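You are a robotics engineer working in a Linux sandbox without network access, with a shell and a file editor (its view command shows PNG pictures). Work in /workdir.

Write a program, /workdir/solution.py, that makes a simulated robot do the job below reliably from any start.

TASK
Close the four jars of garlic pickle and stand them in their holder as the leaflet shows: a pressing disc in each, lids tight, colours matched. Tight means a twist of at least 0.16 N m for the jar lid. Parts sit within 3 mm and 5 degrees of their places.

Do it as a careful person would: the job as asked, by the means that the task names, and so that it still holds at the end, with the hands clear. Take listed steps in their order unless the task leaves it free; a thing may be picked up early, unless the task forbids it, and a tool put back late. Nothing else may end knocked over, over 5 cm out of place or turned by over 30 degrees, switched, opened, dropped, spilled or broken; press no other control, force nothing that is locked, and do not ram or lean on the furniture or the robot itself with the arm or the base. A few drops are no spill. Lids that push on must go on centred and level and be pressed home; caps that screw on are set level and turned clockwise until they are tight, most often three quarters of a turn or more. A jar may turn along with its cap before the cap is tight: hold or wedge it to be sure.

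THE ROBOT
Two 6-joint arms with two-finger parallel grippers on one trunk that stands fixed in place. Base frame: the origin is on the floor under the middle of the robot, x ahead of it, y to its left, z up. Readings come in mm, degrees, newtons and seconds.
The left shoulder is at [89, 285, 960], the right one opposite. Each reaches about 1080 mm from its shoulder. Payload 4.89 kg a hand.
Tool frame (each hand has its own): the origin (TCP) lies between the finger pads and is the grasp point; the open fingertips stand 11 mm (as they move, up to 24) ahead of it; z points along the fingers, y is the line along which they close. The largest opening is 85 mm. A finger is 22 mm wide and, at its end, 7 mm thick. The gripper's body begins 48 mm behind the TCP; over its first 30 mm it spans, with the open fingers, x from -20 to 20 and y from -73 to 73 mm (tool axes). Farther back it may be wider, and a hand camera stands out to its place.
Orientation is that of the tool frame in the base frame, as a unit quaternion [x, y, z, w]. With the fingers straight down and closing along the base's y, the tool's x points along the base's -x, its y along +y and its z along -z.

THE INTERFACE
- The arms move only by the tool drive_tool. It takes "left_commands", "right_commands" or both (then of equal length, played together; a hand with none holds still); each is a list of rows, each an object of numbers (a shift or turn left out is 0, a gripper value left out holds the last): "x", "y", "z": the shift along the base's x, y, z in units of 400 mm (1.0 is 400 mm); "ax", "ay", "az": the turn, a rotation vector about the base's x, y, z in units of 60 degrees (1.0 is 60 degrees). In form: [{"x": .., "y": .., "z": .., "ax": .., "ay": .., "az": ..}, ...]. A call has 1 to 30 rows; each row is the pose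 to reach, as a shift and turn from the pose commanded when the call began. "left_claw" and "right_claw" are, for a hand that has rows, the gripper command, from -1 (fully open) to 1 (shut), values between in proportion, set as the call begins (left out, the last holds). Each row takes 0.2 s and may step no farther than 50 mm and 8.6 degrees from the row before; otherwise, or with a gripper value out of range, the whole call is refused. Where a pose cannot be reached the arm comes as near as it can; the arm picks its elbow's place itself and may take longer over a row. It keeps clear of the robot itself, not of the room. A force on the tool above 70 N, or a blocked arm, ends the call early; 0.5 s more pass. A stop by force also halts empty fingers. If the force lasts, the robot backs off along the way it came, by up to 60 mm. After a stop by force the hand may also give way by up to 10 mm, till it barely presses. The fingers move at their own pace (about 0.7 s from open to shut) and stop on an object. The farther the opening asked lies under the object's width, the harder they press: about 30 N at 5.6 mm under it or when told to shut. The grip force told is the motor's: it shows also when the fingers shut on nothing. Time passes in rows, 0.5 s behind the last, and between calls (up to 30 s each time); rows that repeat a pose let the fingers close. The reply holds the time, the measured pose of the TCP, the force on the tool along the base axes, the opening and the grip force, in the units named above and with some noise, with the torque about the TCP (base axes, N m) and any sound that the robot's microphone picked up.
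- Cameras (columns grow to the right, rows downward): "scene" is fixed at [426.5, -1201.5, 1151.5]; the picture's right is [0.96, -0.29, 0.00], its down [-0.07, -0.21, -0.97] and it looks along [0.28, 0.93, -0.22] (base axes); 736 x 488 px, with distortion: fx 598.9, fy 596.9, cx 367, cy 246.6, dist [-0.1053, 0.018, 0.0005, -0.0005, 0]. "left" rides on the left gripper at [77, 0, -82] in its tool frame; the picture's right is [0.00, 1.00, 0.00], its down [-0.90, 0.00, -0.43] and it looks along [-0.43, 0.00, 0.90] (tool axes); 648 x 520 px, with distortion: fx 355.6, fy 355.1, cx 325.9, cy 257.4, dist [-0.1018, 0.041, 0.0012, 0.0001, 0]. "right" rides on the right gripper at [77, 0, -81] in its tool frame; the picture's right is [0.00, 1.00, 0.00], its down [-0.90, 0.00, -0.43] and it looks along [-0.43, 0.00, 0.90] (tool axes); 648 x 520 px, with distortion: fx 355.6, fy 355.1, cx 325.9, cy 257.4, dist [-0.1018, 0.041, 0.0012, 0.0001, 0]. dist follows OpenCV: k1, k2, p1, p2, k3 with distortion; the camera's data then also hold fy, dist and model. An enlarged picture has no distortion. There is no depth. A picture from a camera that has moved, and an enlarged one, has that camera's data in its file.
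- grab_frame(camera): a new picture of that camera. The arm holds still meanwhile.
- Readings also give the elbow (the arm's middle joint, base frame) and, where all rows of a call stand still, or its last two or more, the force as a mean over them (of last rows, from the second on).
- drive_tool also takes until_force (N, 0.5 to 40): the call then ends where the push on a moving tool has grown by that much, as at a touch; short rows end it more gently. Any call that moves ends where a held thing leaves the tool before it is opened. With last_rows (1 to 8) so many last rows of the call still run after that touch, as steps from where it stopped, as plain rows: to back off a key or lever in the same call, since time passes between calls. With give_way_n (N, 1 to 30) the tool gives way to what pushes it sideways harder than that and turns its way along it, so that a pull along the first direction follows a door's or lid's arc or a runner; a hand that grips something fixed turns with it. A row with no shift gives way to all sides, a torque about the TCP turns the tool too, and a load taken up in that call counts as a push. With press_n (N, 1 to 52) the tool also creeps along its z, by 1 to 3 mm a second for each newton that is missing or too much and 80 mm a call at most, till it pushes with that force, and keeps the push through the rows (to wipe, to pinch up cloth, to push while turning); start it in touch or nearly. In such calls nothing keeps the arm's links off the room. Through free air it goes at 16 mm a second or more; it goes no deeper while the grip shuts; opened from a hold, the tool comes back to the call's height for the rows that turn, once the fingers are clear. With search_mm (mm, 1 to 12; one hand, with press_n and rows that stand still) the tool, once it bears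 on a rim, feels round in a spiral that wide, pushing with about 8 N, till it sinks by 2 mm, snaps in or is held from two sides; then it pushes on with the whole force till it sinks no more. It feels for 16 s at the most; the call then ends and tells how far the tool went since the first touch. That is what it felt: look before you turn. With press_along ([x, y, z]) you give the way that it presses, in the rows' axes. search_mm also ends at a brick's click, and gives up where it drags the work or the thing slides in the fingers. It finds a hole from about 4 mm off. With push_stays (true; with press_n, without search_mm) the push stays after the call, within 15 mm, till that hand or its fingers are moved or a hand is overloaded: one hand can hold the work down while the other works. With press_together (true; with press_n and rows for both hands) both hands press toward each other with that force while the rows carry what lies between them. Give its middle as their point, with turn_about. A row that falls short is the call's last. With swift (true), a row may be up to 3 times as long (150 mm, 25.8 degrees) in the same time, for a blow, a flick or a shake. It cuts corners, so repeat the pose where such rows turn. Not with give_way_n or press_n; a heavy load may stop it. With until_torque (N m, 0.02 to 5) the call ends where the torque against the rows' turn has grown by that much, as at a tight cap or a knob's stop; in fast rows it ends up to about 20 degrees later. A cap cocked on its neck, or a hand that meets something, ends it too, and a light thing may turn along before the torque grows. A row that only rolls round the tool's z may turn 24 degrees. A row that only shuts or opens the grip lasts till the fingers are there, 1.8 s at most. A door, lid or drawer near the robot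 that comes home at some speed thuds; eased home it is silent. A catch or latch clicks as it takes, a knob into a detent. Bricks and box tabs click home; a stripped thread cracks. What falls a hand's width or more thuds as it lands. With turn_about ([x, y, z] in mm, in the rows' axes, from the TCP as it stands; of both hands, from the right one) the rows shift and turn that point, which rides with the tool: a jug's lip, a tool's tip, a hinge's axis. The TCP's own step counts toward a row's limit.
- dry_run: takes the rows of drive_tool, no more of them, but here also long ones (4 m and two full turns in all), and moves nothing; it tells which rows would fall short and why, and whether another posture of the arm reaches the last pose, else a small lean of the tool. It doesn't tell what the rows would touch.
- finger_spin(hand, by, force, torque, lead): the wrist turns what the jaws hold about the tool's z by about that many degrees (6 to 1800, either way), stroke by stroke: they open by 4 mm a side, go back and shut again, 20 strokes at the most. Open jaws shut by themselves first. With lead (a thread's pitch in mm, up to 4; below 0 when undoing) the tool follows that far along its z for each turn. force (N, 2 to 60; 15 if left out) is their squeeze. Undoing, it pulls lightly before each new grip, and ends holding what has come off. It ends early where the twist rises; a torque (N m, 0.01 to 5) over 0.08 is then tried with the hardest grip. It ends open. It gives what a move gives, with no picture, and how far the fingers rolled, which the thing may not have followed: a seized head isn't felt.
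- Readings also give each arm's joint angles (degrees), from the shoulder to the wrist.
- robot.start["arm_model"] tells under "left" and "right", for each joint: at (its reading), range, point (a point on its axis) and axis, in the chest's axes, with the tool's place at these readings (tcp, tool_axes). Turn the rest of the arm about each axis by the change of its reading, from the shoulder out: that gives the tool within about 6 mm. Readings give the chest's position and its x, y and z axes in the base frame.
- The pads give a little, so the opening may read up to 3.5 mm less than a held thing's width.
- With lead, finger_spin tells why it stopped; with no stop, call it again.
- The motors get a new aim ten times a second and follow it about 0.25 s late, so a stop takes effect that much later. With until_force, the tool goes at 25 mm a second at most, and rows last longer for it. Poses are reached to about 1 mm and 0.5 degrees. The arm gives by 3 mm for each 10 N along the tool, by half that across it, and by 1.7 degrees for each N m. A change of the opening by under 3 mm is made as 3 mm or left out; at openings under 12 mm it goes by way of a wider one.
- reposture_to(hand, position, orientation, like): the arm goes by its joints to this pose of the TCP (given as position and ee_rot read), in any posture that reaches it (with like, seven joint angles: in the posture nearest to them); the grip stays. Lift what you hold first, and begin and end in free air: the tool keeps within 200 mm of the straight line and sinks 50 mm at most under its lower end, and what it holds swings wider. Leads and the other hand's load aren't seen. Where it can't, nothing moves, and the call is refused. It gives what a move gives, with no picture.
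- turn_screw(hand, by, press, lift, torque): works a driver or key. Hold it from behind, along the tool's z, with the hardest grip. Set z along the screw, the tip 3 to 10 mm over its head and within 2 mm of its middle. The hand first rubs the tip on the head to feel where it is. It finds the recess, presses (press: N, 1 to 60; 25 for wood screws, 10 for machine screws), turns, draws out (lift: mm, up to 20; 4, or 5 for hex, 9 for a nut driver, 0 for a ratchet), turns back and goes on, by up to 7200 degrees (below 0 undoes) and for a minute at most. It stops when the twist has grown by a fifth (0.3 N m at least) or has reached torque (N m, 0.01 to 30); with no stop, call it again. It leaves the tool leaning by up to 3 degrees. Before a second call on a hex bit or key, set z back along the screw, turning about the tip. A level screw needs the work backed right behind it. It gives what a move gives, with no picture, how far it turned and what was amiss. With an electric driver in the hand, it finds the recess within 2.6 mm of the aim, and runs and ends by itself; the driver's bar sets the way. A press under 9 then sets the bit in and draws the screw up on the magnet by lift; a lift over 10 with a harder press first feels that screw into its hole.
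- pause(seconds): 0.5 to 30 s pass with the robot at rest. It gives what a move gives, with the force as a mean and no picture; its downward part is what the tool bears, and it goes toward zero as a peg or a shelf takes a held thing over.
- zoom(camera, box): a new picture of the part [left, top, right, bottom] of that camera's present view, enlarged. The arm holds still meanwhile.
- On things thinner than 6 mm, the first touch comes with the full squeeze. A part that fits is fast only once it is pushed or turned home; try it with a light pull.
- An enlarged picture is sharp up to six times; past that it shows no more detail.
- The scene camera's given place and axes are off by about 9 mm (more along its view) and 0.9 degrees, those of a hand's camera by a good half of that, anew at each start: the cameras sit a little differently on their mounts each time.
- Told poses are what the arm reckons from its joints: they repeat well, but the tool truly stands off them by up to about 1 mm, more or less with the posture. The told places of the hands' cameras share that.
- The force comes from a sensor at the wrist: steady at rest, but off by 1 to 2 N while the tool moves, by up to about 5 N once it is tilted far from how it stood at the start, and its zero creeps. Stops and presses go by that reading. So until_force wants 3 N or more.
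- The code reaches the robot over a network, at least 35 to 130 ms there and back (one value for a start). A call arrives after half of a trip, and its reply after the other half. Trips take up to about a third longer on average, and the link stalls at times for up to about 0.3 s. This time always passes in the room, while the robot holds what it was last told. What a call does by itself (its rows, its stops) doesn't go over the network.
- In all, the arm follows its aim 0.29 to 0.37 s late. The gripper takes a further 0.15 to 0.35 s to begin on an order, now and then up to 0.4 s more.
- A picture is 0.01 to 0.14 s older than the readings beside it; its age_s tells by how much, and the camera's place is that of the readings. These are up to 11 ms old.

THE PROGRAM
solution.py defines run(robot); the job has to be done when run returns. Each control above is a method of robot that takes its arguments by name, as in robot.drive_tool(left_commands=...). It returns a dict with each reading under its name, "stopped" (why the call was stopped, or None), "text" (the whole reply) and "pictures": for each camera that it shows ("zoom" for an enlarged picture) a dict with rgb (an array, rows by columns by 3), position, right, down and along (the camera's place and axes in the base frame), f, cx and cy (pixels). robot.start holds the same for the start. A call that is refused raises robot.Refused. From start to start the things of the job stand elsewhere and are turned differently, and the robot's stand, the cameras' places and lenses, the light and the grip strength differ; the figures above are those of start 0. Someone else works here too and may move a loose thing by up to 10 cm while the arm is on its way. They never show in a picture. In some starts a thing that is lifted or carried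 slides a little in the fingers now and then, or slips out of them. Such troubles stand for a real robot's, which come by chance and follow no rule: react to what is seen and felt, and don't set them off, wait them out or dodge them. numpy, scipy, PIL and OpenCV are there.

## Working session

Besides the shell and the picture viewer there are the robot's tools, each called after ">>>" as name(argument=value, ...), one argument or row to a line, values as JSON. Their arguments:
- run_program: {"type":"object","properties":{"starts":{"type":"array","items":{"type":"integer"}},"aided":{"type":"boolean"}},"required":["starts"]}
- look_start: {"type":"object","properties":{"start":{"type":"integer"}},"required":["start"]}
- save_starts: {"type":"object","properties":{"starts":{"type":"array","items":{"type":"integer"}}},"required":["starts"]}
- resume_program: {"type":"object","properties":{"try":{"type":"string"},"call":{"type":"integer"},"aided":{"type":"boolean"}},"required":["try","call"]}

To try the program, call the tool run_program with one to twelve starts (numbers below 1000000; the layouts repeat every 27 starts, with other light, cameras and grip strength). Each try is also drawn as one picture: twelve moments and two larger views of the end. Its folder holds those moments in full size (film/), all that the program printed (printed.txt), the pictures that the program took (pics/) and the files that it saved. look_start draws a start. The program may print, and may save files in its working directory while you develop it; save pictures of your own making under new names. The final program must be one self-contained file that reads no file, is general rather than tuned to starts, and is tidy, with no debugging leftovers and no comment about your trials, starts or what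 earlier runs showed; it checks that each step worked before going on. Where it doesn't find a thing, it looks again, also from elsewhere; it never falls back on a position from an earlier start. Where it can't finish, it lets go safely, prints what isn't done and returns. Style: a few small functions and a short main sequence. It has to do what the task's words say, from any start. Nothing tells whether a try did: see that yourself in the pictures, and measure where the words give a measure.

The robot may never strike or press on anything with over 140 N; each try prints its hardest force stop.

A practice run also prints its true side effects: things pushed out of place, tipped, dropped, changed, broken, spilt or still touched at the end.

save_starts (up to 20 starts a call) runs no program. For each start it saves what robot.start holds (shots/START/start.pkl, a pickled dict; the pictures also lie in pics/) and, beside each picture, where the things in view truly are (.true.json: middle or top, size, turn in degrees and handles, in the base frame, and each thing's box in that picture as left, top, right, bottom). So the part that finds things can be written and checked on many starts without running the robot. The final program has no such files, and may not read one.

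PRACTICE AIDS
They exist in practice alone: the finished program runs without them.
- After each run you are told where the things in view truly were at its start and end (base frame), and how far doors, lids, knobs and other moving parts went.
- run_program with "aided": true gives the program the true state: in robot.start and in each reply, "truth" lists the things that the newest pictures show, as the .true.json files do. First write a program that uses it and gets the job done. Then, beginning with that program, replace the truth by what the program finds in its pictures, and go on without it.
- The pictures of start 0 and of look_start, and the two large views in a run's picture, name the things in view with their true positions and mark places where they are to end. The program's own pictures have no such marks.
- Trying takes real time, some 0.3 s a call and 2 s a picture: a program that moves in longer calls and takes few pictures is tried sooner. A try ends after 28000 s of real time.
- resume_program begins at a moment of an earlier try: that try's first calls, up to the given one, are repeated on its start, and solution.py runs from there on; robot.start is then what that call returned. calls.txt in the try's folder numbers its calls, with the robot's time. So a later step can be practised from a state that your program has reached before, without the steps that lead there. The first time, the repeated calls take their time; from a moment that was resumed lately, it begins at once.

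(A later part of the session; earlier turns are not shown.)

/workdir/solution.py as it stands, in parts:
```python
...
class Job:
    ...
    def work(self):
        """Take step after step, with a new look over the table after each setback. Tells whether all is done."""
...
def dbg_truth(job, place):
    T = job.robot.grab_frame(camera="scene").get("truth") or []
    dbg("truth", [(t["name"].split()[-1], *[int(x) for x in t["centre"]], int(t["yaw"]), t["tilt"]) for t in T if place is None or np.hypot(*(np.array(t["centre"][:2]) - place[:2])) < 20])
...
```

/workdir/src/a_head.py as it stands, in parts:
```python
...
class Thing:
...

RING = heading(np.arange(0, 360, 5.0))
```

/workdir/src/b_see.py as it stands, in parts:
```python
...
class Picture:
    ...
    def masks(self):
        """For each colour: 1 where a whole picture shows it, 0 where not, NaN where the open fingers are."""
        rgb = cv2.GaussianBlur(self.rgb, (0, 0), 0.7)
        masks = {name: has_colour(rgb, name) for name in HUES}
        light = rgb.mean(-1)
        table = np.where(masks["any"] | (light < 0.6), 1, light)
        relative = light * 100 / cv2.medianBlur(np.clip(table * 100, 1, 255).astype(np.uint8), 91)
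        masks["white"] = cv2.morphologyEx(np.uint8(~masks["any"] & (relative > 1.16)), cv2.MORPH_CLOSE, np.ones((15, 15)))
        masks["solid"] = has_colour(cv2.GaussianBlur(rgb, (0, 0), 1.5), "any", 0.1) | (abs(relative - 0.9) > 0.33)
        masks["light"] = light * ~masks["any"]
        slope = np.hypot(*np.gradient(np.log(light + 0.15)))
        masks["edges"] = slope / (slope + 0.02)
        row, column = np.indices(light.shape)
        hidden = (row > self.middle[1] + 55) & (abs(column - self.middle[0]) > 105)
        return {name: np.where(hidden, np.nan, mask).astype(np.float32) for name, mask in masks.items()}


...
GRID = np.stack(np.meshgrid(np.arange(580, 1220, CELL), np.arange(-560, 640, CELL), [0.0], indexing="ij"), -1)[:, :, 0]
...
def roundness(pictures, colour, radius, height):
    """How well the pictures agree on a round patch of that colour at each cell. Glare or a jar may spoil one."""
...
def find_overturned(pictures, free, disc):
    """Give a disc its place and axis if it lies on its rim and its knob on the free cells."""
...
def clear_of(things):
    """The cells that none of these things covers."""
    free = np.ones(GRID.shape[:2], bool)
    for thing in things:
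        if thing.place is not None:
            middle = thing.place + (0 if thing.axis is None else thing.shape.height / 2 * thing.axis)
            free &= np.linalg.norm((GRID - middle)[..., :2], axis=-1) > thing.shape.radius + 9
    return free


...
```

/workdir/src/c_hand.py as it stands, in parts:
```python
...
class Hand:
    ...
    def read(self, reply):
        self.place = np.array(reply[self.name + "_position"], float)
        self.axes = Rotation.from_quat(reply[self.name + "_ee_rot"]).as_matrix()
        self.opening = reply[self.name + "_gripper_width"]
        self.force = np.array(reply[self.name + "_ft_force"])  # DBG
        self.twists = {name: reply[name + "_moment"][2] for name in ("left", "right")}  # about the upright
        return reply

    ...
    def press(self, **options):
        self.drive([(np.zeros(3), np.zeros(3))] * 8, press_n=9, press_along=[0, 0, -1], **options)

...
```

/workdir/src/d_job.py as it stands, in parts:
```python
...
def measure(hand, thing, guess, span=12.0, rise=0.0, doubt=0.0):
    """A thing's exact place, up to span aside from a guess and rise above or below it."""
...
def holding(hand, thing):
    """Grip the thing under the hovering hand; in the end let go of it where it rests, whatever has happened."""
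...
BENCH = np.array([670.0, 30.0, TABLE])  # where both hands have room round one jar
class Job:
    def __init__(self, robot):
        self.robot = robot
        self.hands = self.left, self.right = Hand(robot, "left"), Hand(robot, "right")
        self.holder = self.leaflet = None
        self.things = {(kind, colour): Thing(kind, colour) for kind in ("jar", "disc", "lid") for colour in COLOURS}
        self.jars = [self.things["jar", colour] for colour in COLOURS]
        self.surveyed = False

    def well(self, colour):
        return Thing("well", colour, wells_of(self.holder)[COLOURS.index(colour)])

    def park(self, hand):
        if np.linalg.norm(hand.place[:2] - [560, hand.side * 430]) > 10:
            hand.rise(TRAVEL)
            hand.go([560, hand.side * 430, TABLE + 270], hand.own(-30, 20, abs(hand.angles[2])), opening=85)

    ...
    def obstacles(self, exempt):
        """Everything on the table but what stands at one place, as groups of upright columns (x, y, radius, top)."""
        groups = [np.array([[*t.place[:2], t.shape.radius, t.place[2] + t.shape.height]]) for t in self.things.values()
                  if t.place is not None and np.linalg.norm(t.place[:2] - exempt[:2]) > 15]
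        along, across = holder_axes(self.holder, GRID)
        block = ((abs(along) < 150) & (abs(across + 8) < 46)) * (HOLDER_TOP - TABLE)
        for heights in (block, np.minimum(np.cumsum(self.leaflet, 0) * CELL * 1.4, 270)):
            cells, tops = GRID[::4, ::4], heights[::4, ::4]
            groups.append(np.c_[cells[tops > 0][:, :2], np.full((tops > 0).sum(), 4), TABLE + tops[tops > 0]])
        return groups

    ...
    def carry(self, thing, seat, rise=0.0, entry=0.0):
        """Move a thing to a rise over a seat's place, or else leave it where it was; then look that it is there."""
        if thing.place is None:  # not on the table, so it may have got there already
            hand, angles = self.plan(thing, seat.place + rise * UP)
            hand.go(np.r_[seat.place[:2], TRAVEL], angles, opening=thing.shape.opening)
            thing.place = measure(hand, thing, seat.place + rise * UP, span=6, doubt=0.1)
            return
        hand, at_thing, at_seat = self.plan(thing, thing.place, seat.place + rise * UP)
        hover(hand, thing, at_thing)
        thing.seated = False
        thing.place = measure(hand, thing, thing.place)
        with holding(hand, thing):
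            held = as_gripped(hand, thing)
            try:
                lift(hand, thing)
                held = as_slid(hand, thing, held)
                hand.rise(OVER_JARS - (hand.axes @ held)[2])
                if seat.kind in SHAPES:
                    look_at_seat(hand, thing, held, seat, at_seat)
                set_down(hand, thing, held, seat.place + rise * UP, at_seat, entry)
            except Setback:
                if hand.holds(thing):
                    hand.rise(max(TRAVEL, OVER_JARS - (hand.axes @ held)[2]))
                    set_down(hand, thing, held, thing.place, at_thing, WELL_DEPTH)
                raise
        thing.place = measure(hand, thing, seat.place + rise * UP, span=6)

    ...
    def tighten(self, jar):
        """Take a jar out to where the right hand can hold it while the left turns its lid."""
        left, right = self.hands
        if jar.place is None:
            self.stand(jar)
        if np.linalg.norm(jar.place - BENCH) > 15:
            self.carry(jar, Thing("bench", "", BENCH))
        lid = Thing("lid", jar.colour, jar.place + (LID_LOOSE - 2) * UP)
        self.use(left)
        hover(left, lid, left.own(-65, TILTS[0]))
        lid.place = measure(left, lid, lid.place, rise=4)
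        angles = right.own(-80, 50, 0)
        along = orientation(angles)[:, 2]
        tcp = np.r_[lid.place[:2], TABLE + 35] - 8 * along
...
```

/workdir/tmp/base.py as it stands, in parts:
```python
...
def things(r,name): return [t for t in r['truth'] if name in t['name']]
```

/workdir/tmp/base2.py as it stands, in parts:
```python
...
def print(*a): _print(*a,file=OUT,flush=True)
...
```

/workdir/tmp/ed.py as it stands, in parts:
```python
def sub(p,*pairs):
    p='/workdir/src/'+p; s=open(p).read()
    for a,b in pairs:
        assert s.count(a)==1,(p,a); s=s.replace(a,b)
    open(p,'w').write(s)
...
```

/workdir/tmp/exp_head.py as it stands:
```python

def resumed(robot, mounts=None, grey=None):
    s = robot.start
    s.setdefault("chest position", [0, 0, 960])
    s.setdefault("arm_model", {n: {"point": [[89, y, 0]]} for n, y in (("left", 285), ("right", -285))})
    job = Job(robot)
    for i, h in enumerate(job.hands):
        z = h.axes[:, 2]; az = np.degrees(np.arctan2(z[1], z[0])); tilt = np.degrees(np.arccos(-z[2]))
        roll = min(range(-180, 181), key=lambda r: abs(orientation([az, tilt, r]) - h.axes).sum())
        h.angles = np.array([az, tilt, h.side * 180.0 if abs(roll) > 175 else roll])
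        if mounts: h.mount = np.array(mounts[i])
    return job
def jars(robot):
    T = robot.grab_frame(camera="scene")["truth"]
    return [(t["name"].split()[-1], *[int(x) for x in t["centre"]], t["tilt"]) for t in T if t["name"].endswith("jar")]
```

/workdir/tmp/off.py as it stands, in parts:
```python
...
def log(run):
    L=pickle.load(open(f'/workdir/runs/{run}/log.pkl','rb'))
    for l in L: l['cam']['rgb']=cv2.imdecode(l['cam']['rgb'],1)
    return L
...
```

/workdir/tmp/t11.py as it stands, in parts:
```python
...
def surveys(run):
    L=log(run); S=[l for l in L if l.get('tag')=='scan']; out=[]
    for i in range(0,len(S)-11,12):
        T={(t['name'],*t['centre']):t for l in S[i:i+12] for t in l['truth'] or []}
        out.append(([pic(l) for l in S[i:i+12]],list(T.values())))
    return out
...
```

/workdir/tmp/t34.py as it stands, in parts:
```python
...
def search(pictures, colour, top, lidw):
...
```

```bash
cd /workdir; cat tmp/t11.py tmp/t31.py tmp/ed.py tmp/an.py tmp/off.py; sed -n 60,115p runs/032_start123/out.txt; ls runs/032_start123
```

```text
exec(open('/workdir/tmp/off.py').read())
def surveys(run):
    L=log(run); S=[l for l in L if l.get('tag')=='scan']; out=[]
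    for i in range(0,len(S)-11,12):
        T={(t['name'],*t['centre']):t for l in S[i:i+12] for t in l['truth'] or []}
        out.append(([pic(l) for l in S[i:i+12]],list(T.values())))
    return out
if __name__=='__main__':
    ims=[]
    for run in sys.argv[1:]:
        P,T=surveys(run)[0]; lf=find_leaflet(P)
        im=np.nan_to_num(np.nanmedian([p.sample(GRID+742*UP) for p in P],0))*140; im[...,2]+=lf*80
        ims.append(np.clip(im,0,255).astype(np.uint8)[::-1,::-1])
    sheet(ims,2,560)
exec(open('/workdir/tmp/t11.py').read().split("if __name__")[0])
exec(open('/workdir/tmp/t10.py').read().split("if __name__")[0])
def dbg(*a):
    if a[0] not in ('  found','holder'): print(*a)
src=''.join(open(f'/workdir/src/{f}').read() for f in ('a_head.py','b_see.py','c_hand.py','d_job.py')); exec(src)
def dbg_survey(j): pass
for run,kind,loose,discs in (
('026_start108','jar',[],2),('026_start113','jar',[],1)):
  for P,T in surveys(run)[-(3 if run>'026' else 1):]:
    print('###',run,[(t['name'].split()[-1],np.round(t['centre']),t['tilt'],t['yaw']) for t in T if t['tilt']>10 and t['name']!='leaflet'][:1])
    j,_=job_for(0); j.holder=find_holder(P)
    for h in j.hands: h.mount=np.ones(6)
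    j.scan=lambda hand,shift: P[:6] if hand.name=='left' else P[6:]
    for (k,c),t in list(j.things.items()):
        if k=='jar': t.kind=kind; t.seated=c not in loose
        elif kind!='jar' or k=='disc' and COLOURS.index(c)>=discs: del j.things[k,c]
    t0=time.time(); j.survey()
    for t in j.things.values():
        if t.axis is not None: j.plan_righting(t,BENCH)
    print('t',round(time.time()-t0))
def sub(p,*pairs):
    p='/workdir/src/'+p; s=open(p).read()
    for a,b in pairs:
        assert s.count(a)==1,(p,a); s=s.replace(a,b)
    open(p,'w').write(s)
def between(p,a,b,new):
    p='/workdir/src/'+p; s=open(p).read(); i=s.index(a); j=s.index(b,i); open(p,'w').write(s[:i]+new+s[j:])
import sys,re,numpy as np
def nums(s): return [float(x) for x in re.findall(r'-?\d+\.?\d*',s)]
LIM={'jar':.62,'disc':.7,'lid':.85,'well':.85}
for run in sys.argv[1:]:
    print('#####',run); step=''; shown=True; n=0; last=None
    for l in open(f'/workdir/runs/{run}/out.txt'):
        l=l.rstrip(); bad=False
        if ' == ' in l: step=l; shown=False; continue
        if any(k in l for k in ('SETBACK','searched',' ! ','end;','NOTE')): bad=True
        elif ' plan ' in l: bad=nums(l.split('plan')[1])[0]>45
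        elif ' look#' in l or ' held#' in l:
            s=float(re.search(r' s (\S+)',l)[1]); m=nums(l.split('moved')[1].split(']')[0]); t=re.search(r'tilt (\d+)',l)
            e=nums(l.split('err')[1].split(']')[0]) if 'err' in l else [0,0,0]; k=l.split(' [')[0].split()[-1]
            bad=s<LIM[k] or max(map(abs,m[:2]))>5 or abs(m[2])>3.9 or max(abs(e[0]),abs(e[1]))>2.9 or abs(e[2])>2.5 or (t and int(t[1])>1)
        elif ' down ' in l: bad=max(map(abs,nums(l.split('[')[1].split(']')[0])))>1.6
        elif ' found ' in l: bad=float(l.split()[-1])<(0.6 if 'solid' in l else .8)
        if bad:
            if not shown: print(step); shown=True
            n+=1
            if n<14 or 'end;' in l: print('  ',re.sub(r' +',' ',l)[:150])
import pickle,time,sys,glob
exec(open('/workdir/src/a_head.py').read()+open('/workdir/src/b_see.py').read())
sys.path.insert(0,'/workdir/tmp')
np.set_printoptions(precision=2,suppress=True,linewidth=200)
def log(run):
    L=pickle.load(open(f'/workdir/runs/{run}/log.pkl','rb'))
    for l in L: l['cam']['rgb']=cv2.imdecode(l['cam']['rgb'],1)
    return L
def pic(l,mount=None): return Picture(l['cam'],l['mount'] if mount is None else mount,l['grey'])
def sheet(ims,cols,w,out='/workdir/tmp/m.png',tags=None):
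    R=[]
    for i,im in enumerate(ims):
        im=cv2.resize(np.ascontiguousarray(im[...,::-1]),(w,int(w*ims[0].shape[0]/ims[0].shape[1])),interpolation=cv2.INTER_AREA)
        cv2.putText(im,str(tags[i] if tags else i),(3,13),0,.45,(0,255,255)); R.append(im)
    while len(R)%cols: R.append(R[0]*0)
    cv2.imwrite(out,np.vstack([np.hstack(R[i:i+cols]) for i in range(0,len(R),cols)]))
def draw(l,circles,place,col=(0,255,255),im=None):
    p=pic(l); im=l['cam']['rgb'].copy() if im is None else im
    for r,h in circles:
        for u in p.pixels(place+h*UP+RING[::2]*r): cv2.circle(im,(int(u[0]*16),int(u[1]*16)),12,col,-1,cv2.LINE_AA,4)
    return im
def true(l,kind,near):
    T=[t for t in l['truth'] if t['name'].endswith(kind)]
    t=min(T,key=lambda t:np.hypot(*(np.array(t['centre'][:2])-near[:2]))); return np.array([*t['centre'][:2],t['foot_top_z'][0]])
209 searched {} [0.1 0.1 3. ] [-3.   2.2  7.4]
209 held#43 c126 blue jar [910.4 -42.7 745.8] moved [ 0.2 -0.7 -3.2] s 0.91 was 0.66 err [ 0.4  0.3 -0.2] tilt 0 yaw -65
215 look#44 c130 blue jar [910.6 -42.8 746. ] moved [ 0.7 -0.6  0. ] s 0.87 err [0.6 0.2 0. ] tilt 0 yaw -65
215 == add_disc red
215 plan -4.2 left [-46.  25. 180.] [-46.  25. 180.]
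224 look#45 c134 red disc [971.8 347.2 740. ] moved [-0.2 -0.8  0. ] s 0.99 err [-0.2  0.2  0. ] tilt 0 yaw -87
229 held#46 c138 red disc [971.8 347.4 740. ] moved [0.  0.1 0. ] s 0.92 err [-0.2 -0.6  0. ] tilt 0 yaw -87
233 held#47 c141 red disc [971.4 346.8 881.8] moved [0. 0. 0.] s 0.91 was 0.91 err [-0.6 -0.2 -0.2] tilt 0 yaw -88
236 look#48 c143 red jar [853.7 167.  746. ] moved [-0.5  0.1  0. ] s 0.90 err [-0.3  0.   0. ] tilt 0 yaw -125
237 held#49 c145 red disc [853.  166.3 881.4] moved [0. 0. 0.] s 0.93 was 0.92 err [ 0.  -0.7  0.4] tilt 0 yaw -87
243 down red disc [ 0.6 -0.3  0. ] [ 0.  -1.5  0.9]
247 look#50 c151 red disc [854.3 166.7 806. ] moved [ 0.6 -0.3  0. ] s 0.94 err [-0.7 -0.3  0. ] tilt 0 yaw -87
247 == add_disc yellow
247 plan -3.4 left [-46.  25. 180.] [-46.  25. 180.]
252 look#51 c154 yellow disc [914.6 335.6 740. ] moved [-1.4  1.6  0. ] s 1.01 err [-0.4 -0.4  0. ] tilt 0 yaw -83
256 held#52 c158 yellow disc [914.2 335.2 740. ] moved [-0.4 -0.4  0. ] s 0.91 err [0.2 0.2 0. ] tilt 0 yaw -84
260   ! left call 160 stopped in row 6 (left hand): the held thing left the tool; the commanded pose is now the measured one {'heard': 'thud'}
263 SETBACK the left hand did not get there: stopped in row 6 (left hand): the held thing left the tool; the commanded pose is now the measured one
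263 truth [('holder', 874, 60, 752, -75, 0), ('jar', 854, 167, 785, -124, 0), ('disc', 858, -368, 749, -72, 0), ('jar', 872, 97, 785, -105, 0), ('disc', 924, 334, 750, -116, 130), ('jar', 891, 27, 785, -93, 0), ('disc', 965, -329, 749, -106, 0), ('jar', 910, -43, 785, -65, 0), ('disc', 855, 167, 815, -87, 0), ('lid', 906, 276, 747, -91, 0), ('lid', 893, -228, 747, -95, 0), ('lid', 901, -144, 747, -89, 0), ('lid', 1006, 275, 747, -70, 0), ('leaflet', 1130, -10, 873, -89, 0)]
292 holder [880.  62. -74.] [881.7  62.7 -74.8]
292   found white [ 966. -328.] 1.0
292   found white [ 858. -366.] 1.0
292   found green [ 900. -144.] 0.97
292   found red [906. 276.] 0.93
292   found blue [1006.  274.] 0.9
292   found yellow [ 894. -226.] 0.89
292   found white [924. 334.] 0.78
292   inside? red lid -0.01
292   inside? yellow lid 0.01
292   inside? green lid 0.03
292   inside? blue lid -0.01
292 survey#64 [('disc', 'yellow', 924, 334), ('disc', 'green', 966, -328), ('disc', 'blue', 858, -366), ('lid', 'red', 906, 276), ('lid', 'yellow', 894, -226), ('lid', 'green', 900, -144), ('lid', 'blue', 1006, 274)]
292 == add_disc yellow
292 plan -3.4 left [-46.  25. 180.] [-46.  25. 180.]
303 look#65 c192 yellow disc [922.1 345.6 740. ] moved [-1.9 11.6  0. ] s 0.58 err [-1.9 11.6 14. ] tilt 130 yaw -116
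303 SETBACK the yellow disc is not where it should be
303 truth [('holder', 874, 60, 752, -75, 0), ('jar', 854, 167, 785, -124, 0), ('disc', 858, -368, 749, -72, 0), ('jar', 872, 97, 785, -105, 0), ('disc', 924, 334, 750, -116, 130), ('jar', 891, 27, 785, -93, 0), ('disc', 965, -329, 749, -106, 0), ('jar', 910, -43, 785, -65, 0), ('disc', 855, 167, 815, -87, 0), ('lid', 906, 276, 747, -91, 0), ('lid', 893, -228, 747, -95, 0), ('lid', 901, -144, 747, -89, 0), ('lid', 1006, 275, 747, -70, 0), ('leaflet', 1130, -10, 873, -89, 0)]
334 holder [880.  60. -74.] [881.7  62.7 -74.8]
334   found white [ 966. -328.] 1.0
334   found white [ 858. -368.] 1.0
334   found green [ 900. -144.] 0.96
334   found red [906. 276.] 0.93
334   found blue [1006.  274.] 0.92
334   found yellow [ 892. -226.] 0.88
334   found white [922. 334.] 0.77
334   inside? red lid -0.04
334   inside? yellow lid -0.00
334   inside? green lid 0.01
334   inside? blue lid 0.01
334 survey#77 [('disc', 'yellow', 922, 334), ('disc', 'green', 966, -328), ('disc', 'blue', 858, -368), ('lid', 'red', 906, 276), ('lid', 'yellow', 892, -226), ('lid', 'green', 900, -144), ('lid', 'blue', 1006, 274)]
334 == add_disc yellow
334 plan -3.4 left [-46.  25. 180.] [-46.  25. 180.]
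344 look#78 c223 yellow disc [922.4 346.3 740. ] moved [ 0.4 12.3  0. ] s 0.56 err [-1.6 12.3 14. ] tilt 130 yaw -116
344 SETBACK the yellow disc is not where it should be
344 truth [('holder', 874, 60, 752, -75, 0), ('jar', 854, 167, 785, -124, 0), ('disc', 858, -368, 749, -72, 0), ('jar', 872, 97, 785, -105, 0), ('disc', 924, 334, 750, -116, 130), ('jar', 891, 27, 785, -93, 0), ('disc', 965, -329, 749, -106, 0), ('jar', 910, -43, 785, -65, 0), ('disc', 855, 167, 815, -87, 0), ('lid', 906, 276, 747, -91, 0), ('lid', 893, -228, 747, -95, 0), ('lid', 901, -144, 747, -89, 0), ('lid', 1006, 275, 747, -70, 0), ('leaflet', 1130, -10, 873, -89, 0)]
375 holder [880.  62. -74.] [881.7  62.7 -74.8]
calls.txt
film
film.png
log.pkl
out.txt
pics
printed.txt
solution.py
```

```bash
cd /workdir; for d in runs/02[3-9]* runs/03*; do grep -h "found white" $d/out.txt 2>/dev/null | awk -v d=$d '{print $NF, d}'; done | sort -n | uniq -c | awk '$2<0.97' | head -40; echo; grep -h "overturned?" runs/*/out.txt | sort | uniq | head -40
```

```text
      4 0.76 runs/032_start123
      7 0.77 runs/032_start123
      9 0.78 runs/032_start123
      3 0.79 runs/032_start123
      1 0.92 runs/032_start125
      1 0.94 runs/032_start120
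      1 0.95 runs/032_start120

323   overturned? 0.48 [ 887.  -236.   754.5] [-49. -58. -64.]
332   overturned? 0.57 [789.8 407.6 754.5] [-62. -43. -64.]
```

```bash
cd /workdir; cat tmp/t10.py; ls tmp; ls runs | cut -c1-3 | uniq -c
```

```text
import sys; sys.path.insert(0,'/workdir/tmp')
import io,os
src=''.join(open(f'/workdir/src/{f}').read() for f in ('a_head.py','b_see.py','c_hand.py','d_job.py'))
exec('\n'.join(l for l in src.split('\n') if not l.endswith('# DBG')))
import pickle,json,glob
class R: pass
def job_for(i):
    r=R(); r.start=pickle.load(open(f'/workdir/shots/{i}/start.pkl','rb')); j=Job(r); j.use=lambda h:None
    T={}
    for f in glob.glob(f'/workdir/shots/{i}/pics/*.true.json'):
        d=json.load(open(f)); d=d if isinstance(d,list) else d.get('things',d)
        for t in d: T[t['name'],*t['centre']]=t
    return j,list(T.values())
if __name__=='__main__':
  for i in range(27):
    j,T=job_for(i); H=[t for t in T if 'holder' in t['name']][0]
    j.holder=np.r_[np.array(H['centre'][:2])+8*heading(H['yaw']+90)[:2],H['yaw']]; j.leaflet=np.zeros(GRID.shape[:2],bool)
    s=''
    for t in T:
        k=t['name'].split()[-1]
        if k not in SHAPES: continue
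        p=np.r_[t['centre'][:2],740.]; tilts=[]
        for w in wells_of(j.holder)[[0,3]]:
            try: h,a,b=j.plan(SHAPES[k],p,w+{'jar':0,'disc':60,'lid':72.7}[k]*UP); tilts.append(int(a[1]))
            except Setback: tilts.append('X')
        if tilts!=[25,25]: s+=f' {k}{p[:2].astype(int)}{tilts}'
    if s: print(i,s)
an.py
ba1.py
base.py
base2.py
e1.py
e10.py
e11.py
e12.py
e2.py
e3.py
e4.py
e5.py
e6.py
e7.py
e8.py
e9.py
e_fall.py
e_lid.py
ed.py
edge.py
exp_head.py
expb.sh
fallen.py
kin.py
m.png
m2.png
m_left.png
m_right.png
m_scene.png
mkset.py
mont.py
o0.08.txt
o0.12.txt
off.py
set.pkl
src_016
src_023
src_026
t1.py
t10.py
t11.py
t12.py
t13.py
t14.py
t15.py
t16.py
t17.py
t18.py
t19.py
t2.py
t20.py
t21.py
t22.py
t23.py
t24.py
t25.py
t26.py
t27.py
t28.py
t29.py
t3.py
t30.py
t31.py
t32.py
t33.py
t34.py
t35.py
t36.py
t37.py
t38.py
t39.py
t4.py
t40.py
t41.py
t42.py
t43.py
t44.py
t5.py
t6.py
t7.py
t7b.py
t8.py
t9.py
vis.py
yaw.py
      1 003
      1 004
      4 005
      1 006
      1 007
      1 008
      1 009
      1 010
      1 011
      1 012
      1 013
      1 014
      1 015
      3 016
      3 017
      8 018
      1 019
      1 020
      1 021
      1 022
     12 023
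      1 024
      1 025
     12 026
      1 027
      1 028
      1 029
      1 030
      1 031
     12 032
```

```bash
cd /workdir; cat > tmp/t45.py <<'E'
exec(open('/workdir/tmp/t11.py').read().split("if __name__")[0])
OUT=[]
def dbg(*a): OUT.append(a)
for run,which in [('032_start123',[0,1,2,3,4]),('032_start125',None),('032_start120',None),('032_start124',None),('032_start119',None)]:
    S=surveys(run)
    for i in which or range(len(S)):
        P,T=S[i]; s=f'{run} {i}:'
        for t in T:
            if t['name'].endswith('disc') and t['centre'][2]<760:
                near=np.linalg.norm(GRID[...,:2]-t['centre'][:2],axis=-1)<22
                d=Thing('disc','red'); OUT.clear(); t0=time.time(); find_overturned(P,near,d)
                w=(roundness(P,'white',17.5,3)*near).max()
                s+=f"\n   tilt {t['tilt']} yaw {t['yaw']:.0f} {np.round(t['centre'])} white {w:.2f} over {OUT[0][1:]} {time.time()-t0:.1f}s"
        print(s,flush=True)
E
python3 tmp/t45.py
```

```text
032_start123 0:
   tilt 0 yaw -72 [ 858. -368.  749.] white 1.00 over ('0.71', array([ 854.4, -366. ,  754.5]), array([ 63.,  -9., -64.])) 2.0s
   tilt 0 yaw -83 [915. 336. 749.] white 0.99 over ('0.61', array([910.2, 336.2, 754.5]), array([ 64., -16., -64.])) 1.2s
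   tilt 0 yaw -106 [ 965. -329.  749.] white 1.00 over ('0.71', array([ 960. , -327.2,  754.5]), array([ 72.,   9., -64.])) 1.2s
   tilt 0 yaw -87 [972. 347. 749.] white 0.99 over ('0.61', array([968. , 343.8, 754.5]), array([ 39.,  48., -64.])) 1.2s
032_start123 1:
   tilt 0 yaw -72 [ 858. -368.  749.] white 1.00 over ('0.72', array([ 854. , -365.4,  754.5]), array([ 63., -24., -64.])) 1.8s
   tilt 130 yaw -116 [924. 334. 750.] white 0.78 over ('0.82', array([919.2, 334.8, 754.5]), array([ 75., -13., -64.])) 1.2s
   tilt 0 yaw -106 [ 965. -329.  749.] white 1.00 over ('0.72', array([ 960.2, -327.4,  754.5]), array([ 72.,  14., -64.])) 1.1s
032_start123 2:
   tilt 0 yaw -72 [ 858. -368.  749.] white 1.00 over ('0.70', array([ 854.6, -366.2,  754.5]), array([ 59., -20., -64.])) 2.0s
   tilt 130 yaw -116 [924. 334. 750.] white 0.77 over ('0.82', array([919.2, 334.8, 754.5]), array([ 75., -13., -64.])) 1.2s
   tilt 0 yaw -106 [ 965. -329.  749.] white 1.00 over ('0.63', array([ 961.4, -325.8,  754.5]), array([ 46., -16., -64.])) 1.2s
032_start123 3:
   tilt 0 yaw -72 [ 858. -368.  749.] white 1.00 over ('0.69', array([ 854.4, -364.4,  754.5]), array([ 62., -39., -64.])) 2.0s
   tilt 130 yaw -116 [924. 334. 750.] white 0.77 over ('0.76', array([919.2, 334.8, 754.5]), array([ 75., -13., -64.])) 1.3s
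   tilt 0 yaw -106 [ 965. -329.  749.] white 0.99 over ('0.76', array([ 960.6, -326.4,  754.5]), array([ 74.,  -0., -64.])) 1.3s
032_start123 4:
   tilt 0 yaw -72 [ 858. -368.  749.] white 1.00 over ('0.72', array([ 855. , -365.8,  754.5]), array([ 52., -17., -64.])) 2.2s
   tilt 130 yaw -116 [924. 334. 750.] white 0.77 over ('0.79', array([919.2, 334.6, 754.5]), array([ 75., -12., -64.])) 1.3s
   tilt 0 yaw -106 [ 965. -329.  749.] white 1.00 over ('0.74', array([ 960.2, -327.4,  754.5]), array([ 72.,   9., -64.])) 1.2s
032_start125 0:
   tilt 0 yaw -61 [ 879. -250.  749.] white 1.00 over ('0.54', array([ 876.2, -250.2,  754.5]), array([ 27.,  -9., -64.])) 1.8s
   tilt 0 yaw -58 [721. 341. 749.] white 1.00 over ('0.57', array([721.8, 337.2, 754.5]), array([-23.,  45., -64.])) 1.2s
   tilt 0 yaw -55 [ 919. -370.  749.] white 1.00 over ('0.67', array([ 915. , -369.6,  754.5]), array([ 74., -12., -64.])) 1.2s
   tilt 0 yaw -78 [916. 468. 749.] white 1.00 over ('0.71', array([910.4, 464.6, 754.5]), array([ 62.,  27., -64.])) 1.2s
032_start125 1:
   tilt 0 yaw -61 [ 879. -250.  749.] white 0.92 over ('0.51', array([ 877.8, -248. ,  754.5]), array([  8., -44., -64.])) 2.0s
   tilt 0 yaw -58 [721. 341. 749.] white 1.00 over ('0.58', array([721. , 336.4, 754.5]), array([-10.,  62., -64.])) 1.4s
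   tilt 0 yaw -55 [ 919. -370.  749.] white 1.00 over ('0.71', array([ 914.8, -369.8,  754.5]), array([ 74.,  -5., -64.])) 1.4s
   tilt 0 yaw -78 [916. 468. 749.] white 1.00 over ('0.71', array([910.4, 464.6, 754.5]), array([ 62.,  27., -64.])) 1.3s
032_start125 2:
   tilt 0 yaw -61 [ 879. -250.  749.] white 0.99 over ('0.58', array([ 875. , -252.2,  754.5]), array([ 46.,  20., -64.])) 2.0s
   tilt 0 yaw -58 [721. 341. 749.] white 1.00 over ('0.61', array([718.8, 337.2, 754.5]), array([  8.,  34., -64.])) 1.3s
   tilt 0 yaw -55 [ 919. -370.  749.] white 1.00 over ('0.65', array([ 914.4, -370.6,  754.5]), array([ 74.,   6., -64.])) 1.3s
   tilt 0 yaw -78 [916. 468. 749.] white 1.00 over ('0.70', array([911. , 466.6, 754.5]), array([ 59.,  -5., -64.])) 1.3s
032_start125 3:
   tilt 0 yaw -61 [ 879. -250.  749.] white 0.99 over ('0.52', array([ 875.2, -248.2,  754.5]), array([ 33., -36., -64.])) 2.0s
   tilt 0 yaw -58 [721. 341. 749.] white 0.99 over ('0.56', array([722. , 337.6, 754.5]), array([-29.,  45., -64.])) 1.3s
   tilt 0 yaw -55 [ 919. -370.  749.] white 1.00 over ('0.63', array([ 915. , -368.2,  754.5]), array([ 67., -30., -64.])) 1.3s
   tilt 0 yaw -78 [916. 468. 749.] white 1.00 over ('0.60', array([910.8, 464.2, 754.5]), array([ 70.,  25., -64.])) 1.2s
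032_start125 4:
   tilt 0 yaw -61 [ 879. -250.  749.] white 1.00 over ('0.54', array([ 876.2, -248.4,  754.5]), array([ 28., -37., -64.])) 2.0s
   tilt 0 yaw -57 [717. 338. 749.] white 1.00 over ('0.58', array([716.2, 332. , 754.5]), array([ -8.,  75., -64.])) 1.3s
   tilt 0 yaw -55 [ 919. -370.  749.] white 1.00 over ('0.72', array([ 915.2, -369.4,  754.5]), array([ 73., -16., -64.])) 1.2s
032_start120 0:
   tilt 0 yaw -90 [ 780. -300.  749.] white 1.00 over ('0.58', array([ 775.2, -303. ,  754.5]), array([ 71.,  21., -64.])) 1.9s
   tilt 0 yaw -112 [724. 349. 749.] white 1.00 over ('0.63', array([723.8, 344. , 754.5]), array([  4.,  74., -64.])) 1.2s
   tilt 0 yaw -121 [ 979. -247.  749.] white 0.99 over ('0.60', array([ 976.2, -247. ,  754.5]), array([ 44.,  -4., -64.])) 1.2s
   tilt 0 yaw -55 [852. 469. 749.] white 1.00 over ('0.65', array([846.4, 467.2, 754.5]), array([ 68.,  28., -64.])) 1.3s
032_start120 1:
   tilt 0 yaw -90 [ 780. -300.  749.] white 1.00 over ('0.64', array([ 779.2, -298.6,  754.5]), array([  6., -36., -64.])) 2.0s
   tilt 0 yaw -112 [724. 349. 749.] white 0.95 over ('0.56', array([722.2, 346.6, 754.5]), array([ 26.,  41., -64.])) 1.3s
   tilt 0 yaw -121 [ 979. -247.  749.] white 0.98 over ('0.61', array([ 976. , -249.2,  754.5]), array([ 49.,  23., -64.])) 1.3s
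   tilt 0 yaw 160 [740. 304. 749.] white 0.94 over ('0.53', array([738.8, 299.4, 754.5]), array([ 16.,  67., -64.])) 1.3s
032_start124 0:
   tilt 0 yaw -96 [ 872. -325.  749.] white 1.00 over ('0.59', array([ 868.4, -324.4,  754.5]), array([ 35., -44., -64.])) 1.9s
   tilt 0 yaw -113 [758. 403. 749.] white 1.00 over ('0.55', array([755.4, 398.6, 754.5]), array([ 36.,  44., -64.])) 1.3s
   tilt 0 yaw -107 [ 808. -346.  749.] white 1.00 over ('0.65', array([ 803.6, -348. ,  754.5]), array([ 65.,  -0., -64.])) 1.2s
   tilt 0 yaw -57 [824. 432. 749.] white 1.00 over ('0.62', array([821.2, 427.4, 754.5]), array([ 34.,  52., -64.])) 1.3s
032_start119 0:
   tilt 0 yaw -75 [ 761. -339.  749.] white 1.00 over ('0.51', array([ 756.8, -338.4,  754.5]), array([ 58., -12., -64.])) 1.9s
   tilt 0 yaw -89 [819. 365. 749.] white 0.99 over ('0.53', array([818.6, 361.8, 754.5]), array([ 15.,  52., -64.])) 1.2s
   tilt 0 yaw -125 [1017. -231.  749.] white 1.00 over ('0.60', array([1012.8, -228.4,  754.5]), array([ 22., -60., -64.])) 1.2s
   tilt 0 yaw -99 [949. 467. 749.] white 1.00 over ('0.69', array([944.4, 465.4, 754.5]), array([ 72.,  21., -64.])) 1.2s
```

```bash
cd /workdir; python3 - <<'E'
import re,glob,collections,numpy as np
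D=collections.defaultdict(list)
for f in glob.glob('runs/032*/out.txt')+glob.glob('runs/03[01]*/out.txt'):
    for l in open(f):
        m=re.search(r'look#\d+ c\d+ \w+ ([a-z ]+) \[\s*(\S+)\s+(\S+)\s+(\S+)\s*\].* s (\S+) (?:err \[(.*)\] tilt (\d+))?',l)
        if m:
            e=[float(x) for x in m[6].split()] if m[6] else [0,0,0]
            good=max(map(abs,e[:2]))<4 and int(m[7] or 0)<3
            D[m[1],round(float(m[4])/10)*10 if m[1]!='jar' else round(float(m[4])),good].append(float(m[5]))
for k in sorted(D): print(k,len(D[k]),np.round(np.percentile(D[k],[0,5,50,100]),2))
E
```

```text
('capped jar', 740, True) 44 [1.25 1.28 1.35 1.41]
('capped jar', 750, True) 44 [1.09 1.13 1.21 1.31]
('closed jar', 740, True) 44 [1.23 1.29 1.34 1.41]
('closed jar', 750, True) 88 [1.1  1.13 1.22 1.3 ]
('disc', 740, False) 24 [0.3  0.51 0.56 0.59]
('disc', 740, True) 48 [0.79 0.84 0.99 1.11]
('disc', 810, True) 45 [0.81 0.85 0.91 1.03]
('jar', 740, True) 49 [0.78 0.81 0.86 0.95]
('jar', 746, True) 93 [0.76 0.79 0.86 0.94]
('lid', 740, False) 1 [1.12 1.12 1.12 1.12]
('lid', 740, True) 46 [1.13 1.18 1.26 1.32]
('lid', 810, True) 132 [1.26 1.28 1.36 1.46]
('lid', 820, True) 46 [1.12 1.13 1.26 1.32]
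('packed jar', 750, True) 46 [0.74 0.77 0.84 0.92]
('well', 750, True) 92 [1.22 1.29 1.34 1.39]
```

```bash
cd /workdir; cp -r src tmp/src_032; python3 - <<'E'
exec(open('tmp/ed.py').read())
sub('d_job.py',
('''        self.surveyed = False

    def well(''','''        self.surveyed = False
        self.missed = None  # where a thing seemed to stand but could not be picked up

    def well('''),
('''        for thing in things:
            if thing.place is None and thing.kind == "disc":
                find_overturned(pictures, free & clear_of(things), thing)
''','''        missed, self.missed = self.missed, None
        for thing in things:
            if thing.kind == "disc" and (thing.place is None or is_near(thing.place, missed, 6)):
                thing.place = None
                find_overturned(pictures, free & clear_of(things), thing)
'''),
('''        thing.seated = False
        thing.place = measure(hand, thing, thing.place)
        with holding(hand, thing):
            held''','''        thing.seated, self.missed = False, thing.place
        thing.place = measure(hand, thing, thing.place)
        with holding(hand, thing):
            self.missed = None
            held'''),
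('''        if np.linalg.norm(hand.place[:2] - [560, hand.side * 430]) > 10:''','''        if not is_near(hand.place, (560, hand.side * 430), 10):'''),
('''if t.place is not None and np.linalg.norm(t.place[:2] - exempt[:2]) > 15]''','''if t.place is not None and not is_near(t.place, exempt, 15)]'''),
('''        if np.linalg.norm(jar.place - BENCH) > 15:''','''        if not is_near(jar.place, BENCH, 15):'''),
)
sub('a_head.py',('''RING = heading''','''def is_near(place, other, distance):
    """Whether two places lie within a distance as seen from above."""
    return other is not None and np.hypot(place[0] - other[0], place[1] - other[1]) < distance


RING = heading'''))
sub('b_see.py',('''        masks["white"] = cv2.morphologyEx(np.uint8(~masks["any"] & (relative > 1.16)), cv2.MORPH_CLOSE, np.ones((15, 15)))
''','''        bright = np.uint8(~masks["any"] & (relative > 1.16))
        masks["white"] = cv2.morphologyEx(bright, cv2.MORPH_CLOSE, np.ones((15, 15)))
'''))
sub('c_hand.py',("[(np.zeros(3), np.zeros(3))] * 8, press_n","[(np.zeros(3), np.zeros(3))] * 12, press_n"))
E
./build.sh; sed -n 155,170p runs/032_start123/calls.txt | cut -c1-200; diff <(sed -n '/^_run = run/,$p' runs/030_start108/solution.py) <(sed -n '/^_run = run/,$p' solution.py); cat tmp/expb.sh; grep -n "arm_model" runs/030_start108/solution.py runs/031_start108/solution.py
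```

```text
1046 solution.py
155 253.0 s drive_tool
156 254.8 s drive_tool
157 256.4 s drive_tool
158 256.6 s zoom
159 258.4 s drive_tool
160 260.1 s drive_tool
161 261.5 s drive_tool
162 262.9 s drive_tool
163 263.0 s grab_frame
164 266.0 s drive_tool
165 266.1 s grab_frame
166 268.0 s drive_tool
167 268.1 s grab_frame
168 270.0 s drive_tool
169 270.1 s grab_frame
170 272.5 s drive_tool
7,41d6
< 
< def resumed(robot, mounts=None, grey=None):
<     s = robot.start
<     s.setdefault("chest position", [0, 0, 960])
<     s.setdefault("arm_model", {n: {"point": [[89, y, 0]]} for n, y in (("left", 285), ("right", -285))})
<     job = Job(robot)
<     for i, h in enumerate(job.hands):
<         z = h.axes[:, 2]; az = np.degrees(np.arctan2(z[1], z[0])); tilt = np.degrees(np.arccos(-z[2]))
<         roll = min(range(-180, 181), key=lambda r: abs(orientation([az, tilt, r]) - h.axes).sum())
<         h.angles = np.array([az, tilt, h.side * 180.0 if abs(roll) > 175 else roll])
<         if mounts: h.mount = np.array(mounts[i])
<     return job
< def jars(robot):
<     T = robot.grab_frame(camera="scene")["truth"]
<     return [(t["name"].split()[-1], *[int(x) for x in t["centre"]], t["tilt"]) for t in T if t["name"].endswith("jar")]
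< 
< def _run(robot):
<     job = resumed(robot, [[0.5,-1.1,-2.5,-0.2,0.1,-0.5],[-0.4,-1.8,2,0.3,0.2,-1]]); job.holder = np.array([905.7,45.8,-93.7])
<     for c in COLOURS:
<         job.things["jar", c].seated = True; del job.things["disc", c]
<     job.survey()
<     real = job.plan_righting
<     for c in ("blue", "red"):
<         lid = job.things["lid", c]; lid.axis = UP
<         job.plan_righting = lambda t, s: (job.use(job.left), job.left, job.left.own(-200 if c == "blue" else -180, -45), 75)[1:]
<         try: job.set_upright(lid)
<         except Setback as e: dbg("SETBACK", e)
<         lid.place = BENCH; lid.axis = None
<         dbg_truth(job, None)
<     job.survey()
<     job.use(job.left); lid = job.things["lid", "blue"]
<     if lid.place is None: lid.place = BENCH
<     hover(job.left, lid, job.left.own(-45, 25))
<     try: measure(job.left, lid, lid.place, span=20)
<     except Setback as e: dbg("SETBACK", e)
#!/bin/bash
# practice build: sources + a test routine
cd /workdir; cat src/[a-z]_*.py tmp/exp_head.py $1 > solution.py; python3 -m py_compile solution.py; rm -rf __pycache__
runs/030_start108/solution.py:432:        self.shoulder = np.array(robot.start["arm_model"][name]["point"][0]) + robot.start["chest position"]
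runs/030_start108/solution.py:1016:    s.setdefault("arm_model", {n: {"point": [[89, y, 0]]} for n, y in (("left", 285), ("right", -285))})
runs/031_start108/solution.py:441:        self.shoulder = np.array(robot.start["arm_model"][name]["point"][0]) + robot.start["chest position"]
runs/031_start108/solution.py:1027:    s.setdefault("arm_model", {n: {"point": [[89, y, 0]]} for n, y in (("left", 285), ("right", -285))})
```

```bash
cd /workdir; grep mount runs/032_start123/out.txt; cat > tmp/e_123.py <<'E'

def _run(robot):
    job = resumed(robot)
    job.things["jar", "red"].kind = "packed jar"; del job.things["disc", "red"]
    for j in job.jars: j.seated = True
    real = job.to_do
    job.to_do = lambda: [s for s in real() if s[0].__name__ in ("set_upright", "add_disc", "stand")][:1] if ("disc", "yellow") in job.things else []
    job.work()
    dbg_truth(job, None)
E
tmp/expb.sh tmp/e_123.py; tail -12 solution.py
```

```text
21 mount left [ 3.7  1.1 -1.6 -0.5  0.3  0.4] [881.4  61.6 -75.1]
58 mount right [ 2.5  8.8 -8.2  0.4 -0.1 -0.2] [881.7  62.7 -74.8]
def jars(robot):
    T = robot.grab_frame(camera="scene")["truth"]
    return [(t["name"].split()[-1], *[int(x) for x in t["centre"]], t["tilt"]) for t in T if t["name"].endswith("jar")]

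def _run(robot):
    job = resumed(robot)
    job.things["jar", "red"].kind = "packed jar"; del job.things["disc", "red"]
    for j in job.jars: j.seated = True
    real = job.to_do
    job.to_do = lambda: [s for s in real() if s[0].__name__ in ("set_upright", "add_disc", "stand")][:1] if ("disc", "yellow") in job.things else []
    job.work()
    dbg_truth(job, None)
```

>>> resume_program(
  try="032_start123",
  call=162,
  aided=true,
)

```text
start 123: the program ran to its end; ended at 2173 s after 769 calls; force stops 0; side effects: none; picture: runs/033_start123/film.png
truly, at the start (base frame, mm): wooden jar holder middle [874.0, 60.0, 752.0], turned -75.0 degrees; pickle jar middle [789.0, -148.0, 779.0], turned -125.0 degrees; pressing disc middle [858.0, -368.0, 749.0], turned -72.0 degrees; pickle jar middle [837.0, 351.0, 779.0], turned -97.0 degrees; pressing disc middle [915.0, 336.0, 749.0], turned -83.0 degrees; pickle jar middle [742.0, 133.0, 779.0], turned -85.0 degrees; pressing disc middle [965.0, -329.0, 749.0], turned -106.0 degrees; pickle jar middle [756.0, -254.0, 779.0], turned -80.0 degrees; pressing disc middle [972.0, 347.0, 749.0], turned -87.0 degrees; jar lid middle [906.0, 276.0, 747.0], turned -91.0 degrees; jar lid middle [893.0, -228.0, 747.0], turned -95.0 degrees; jar lid middle [901.0, -144.0, 747.0], turned -89.0 degrees; jar lid middle [1006.0, 275.0, 747.0], turned -70.0 degrees
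truly, at the end (base frame, mm): wooden jar holder middle [874.0, 60.0, 752.0], turned -75.0 degrees; pickle jar middle [854.0, 167.0, 785.0], turned -124.0 degrees; pressing disc middle [858.0, -368.0, 749.0], turned -72.0 degrees; pickle jar middle [872.0, 97.0, 785.0], turned -105.0 degrees; pressing disc middle [924.0, 334.0, 750.0], turned -116.0 degrees; pickle jar middle [891.0, 27.0, 785.0], turned -93.0 degrees; pressing disc middle [965.0, -329.0, 749.0], turned -106.0 degrees; pickle jar middle [910.0, -43.0, 785.0], turned -65.0 degrees; pressing disc middle [855.0, 167.0, 815.0], turned -87.0 degrees; jar lid middle [906.0, 276.0, 747.0], turned -91.0 degrees; jar lid middle [893.0, -228.0, 747.0], turned -95.0 degrees; jar lid middle [901.0, -144.0, 747.0], turned -89.0 degrees; jar lid middle [1006.0, 275.0, 747.0], turned -70.0 degrees; leaflet middle [1130.0, -10.0, 873.0], turned -89.0 degrees
Setback: the holder is not to be seen.
Setback: the holder is not to be seen.
Setback: the holder is not to be seen.
Setback: the holder is not to be seen.
Setback: the holder is not to be seen.
Setback: the holder is not to be seen.
Setback: the holder is not to be seen.
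Setback: the holder is not to be seen.
Setback: the holder is not to be seen.
Setback: the holder is not to be seen.
Setback: the holder is not to be seen.
Setback: the holder is not to be seen.
Setback: the holder is not to be seen.
Setback: the holder is not to be seen.
Setback: the holder is not to be seen.
Setback: the holder is not to be seen.
Setback: the holder is not to be seen.
Setback: the holder is not to be seen.
Setback: the holder is not to be seen.
Setback: the holder is not to be seen.
Setback: the holder is not to be seen.
Setback: the holder is not to be seen.
Setback: the holder is not to be seen.
Setback: the holder is not to be seen.
```

```bash
cd /workdir; sed -i 's/    job = resumed(robot)$/    job = resumed(robot, [[3.7,1.1,-1.6,-0.5,0.3,0.4],[2.5,8.8,-8.2,0.4,-0.1,-0.2]]); job.holder = np.array([881.7,62.7,-74.8])/' tmp/e_123.py; python3 - <<'E'
exec(open('/workdir/tmp/off.py').read())
L=log('032_start123'); m={l['hand']:l['mount'] for l in L}
import re
s=open('/workdir/tmp/e_123.py').read()
s=re.sub(r'resumed\(robot, .*\); job.holder',f"resumed(robot, {[m['left'].round(3).tolist(),m['right'].round(3).tolist()]}); job.holder",s)
open('/workdir/tmp/e_123.py','w').write(s); print(s)
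E
tmp/expb.sh tmp/e_123.py
```

```text
def _run(robot):
    job = resumed(robot, [[3.73, 1.093, -1.594, -0.462, 0.261, 0.384], [2.492, 8.827, -8.168, 0.361, -0.118, -0.151]]); job.holder = np.array([881.7,62.7,-74.8])
    job.things["jar", "red"].kind = "packed jar"; del job.things["disc", "red"]
    for j in job.jars: j.seated = True
    real = job.to_do
    job.to_do = lambda: [s for s in real() if s[0].__name__ in ("set_upright", "add_disc", "stand")][:1] if ("disc", "yellow") in job.things else []
    job.work()
    dbg_truth(job, None)
```

>>> resume_program(
  try="032_start123",
  call=162,
  aided=true,
)

```text
start 123: the program ran to its end; ended at 583 s after 201 calls; force stops 0; side effects: none; picture: runs/034_start123/film.png
truly, at the start (base frame, mm): wooden jar holder middle [874.0, 60.0, 752.0], turned -75.0 degrees; pickle jar middle [789.0, -148.0, 779.0], turned -125.0 degrees; pressing disc middle [858.0, -368.0, 749.0], turned -72.0 degrees; pickle jar middle [837.0, 351.0, 779.0], turned -97.0 degrees; pressing disc middle [915.0, 336.0, 749.0], turned -83.0 degrees; pickle jar middle [742.0, 133.0, 779.0], turned -85.0 degrees; pressing disc middle [965.0, -329.0, 749.0], turned -106.0 degrees; pickle jar middle [756.0, -254.0, 779.0], turned -80.0 degrees; pressing disc middle [972.0, 347.0, 749.0], turned -87.0 degrees; jar lid middle [906.0, 276.0, 747.0], turned -91.0 degrees; jar lid middle [893.0, -228.0, 747.0], turned -95.0 degrees; jar lid middle [901.0, -144.0, 747.0], turned -89.0 degrees; jar lid middle [1006.0, 275.0, 747.0], turned -70.0 degrees
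truly, at the end (base frame, mm): wooden jar holder middle [874.0, 60.0, 752.0], turned -75.0 degrees; pickle jar middle [854.0, 167.0, 785.0], turned -124.0 degrees; pressing disc middle [858.0, -368.0, 749.0], turned -72.0 degrees; pickle jar middle [873.0, 97.0, 785.0], turned -106.0 degrees; pressing disc middle [873.0, 96.0, 815.0], turned -107.0 degrees; pickle jar middle [891.0, 27.0, 785.0], turned -93.0 degrees; pressing disc middle [965.0, -329.0, 749.0], turned -106.0 degrees; pickle jar middle [910.0, -43.0, 785.0], turned -65.0 degrees; pressing disc middle [855.0, 167.0, 815.0], turned -87.0 degrees; jar lid middle [906.0, 276.0, 747.0], turned -91.0 degrees; jar lid middle [893.0, -228.0, 747.0], turned -95.0 degrees; jar lid middle [901.0, -144.0, 747.0], turned -89.0 degrees; jar lid middle [1006.0, 275.0, 747.0], turned -70.0 degrees; leaflet middle [1130.0, -10.0, 873.0], turned -89.0 degrees
Setback: the yellow disc is not where it should be.
Setback: the yellow disc is not between the fingers.
```

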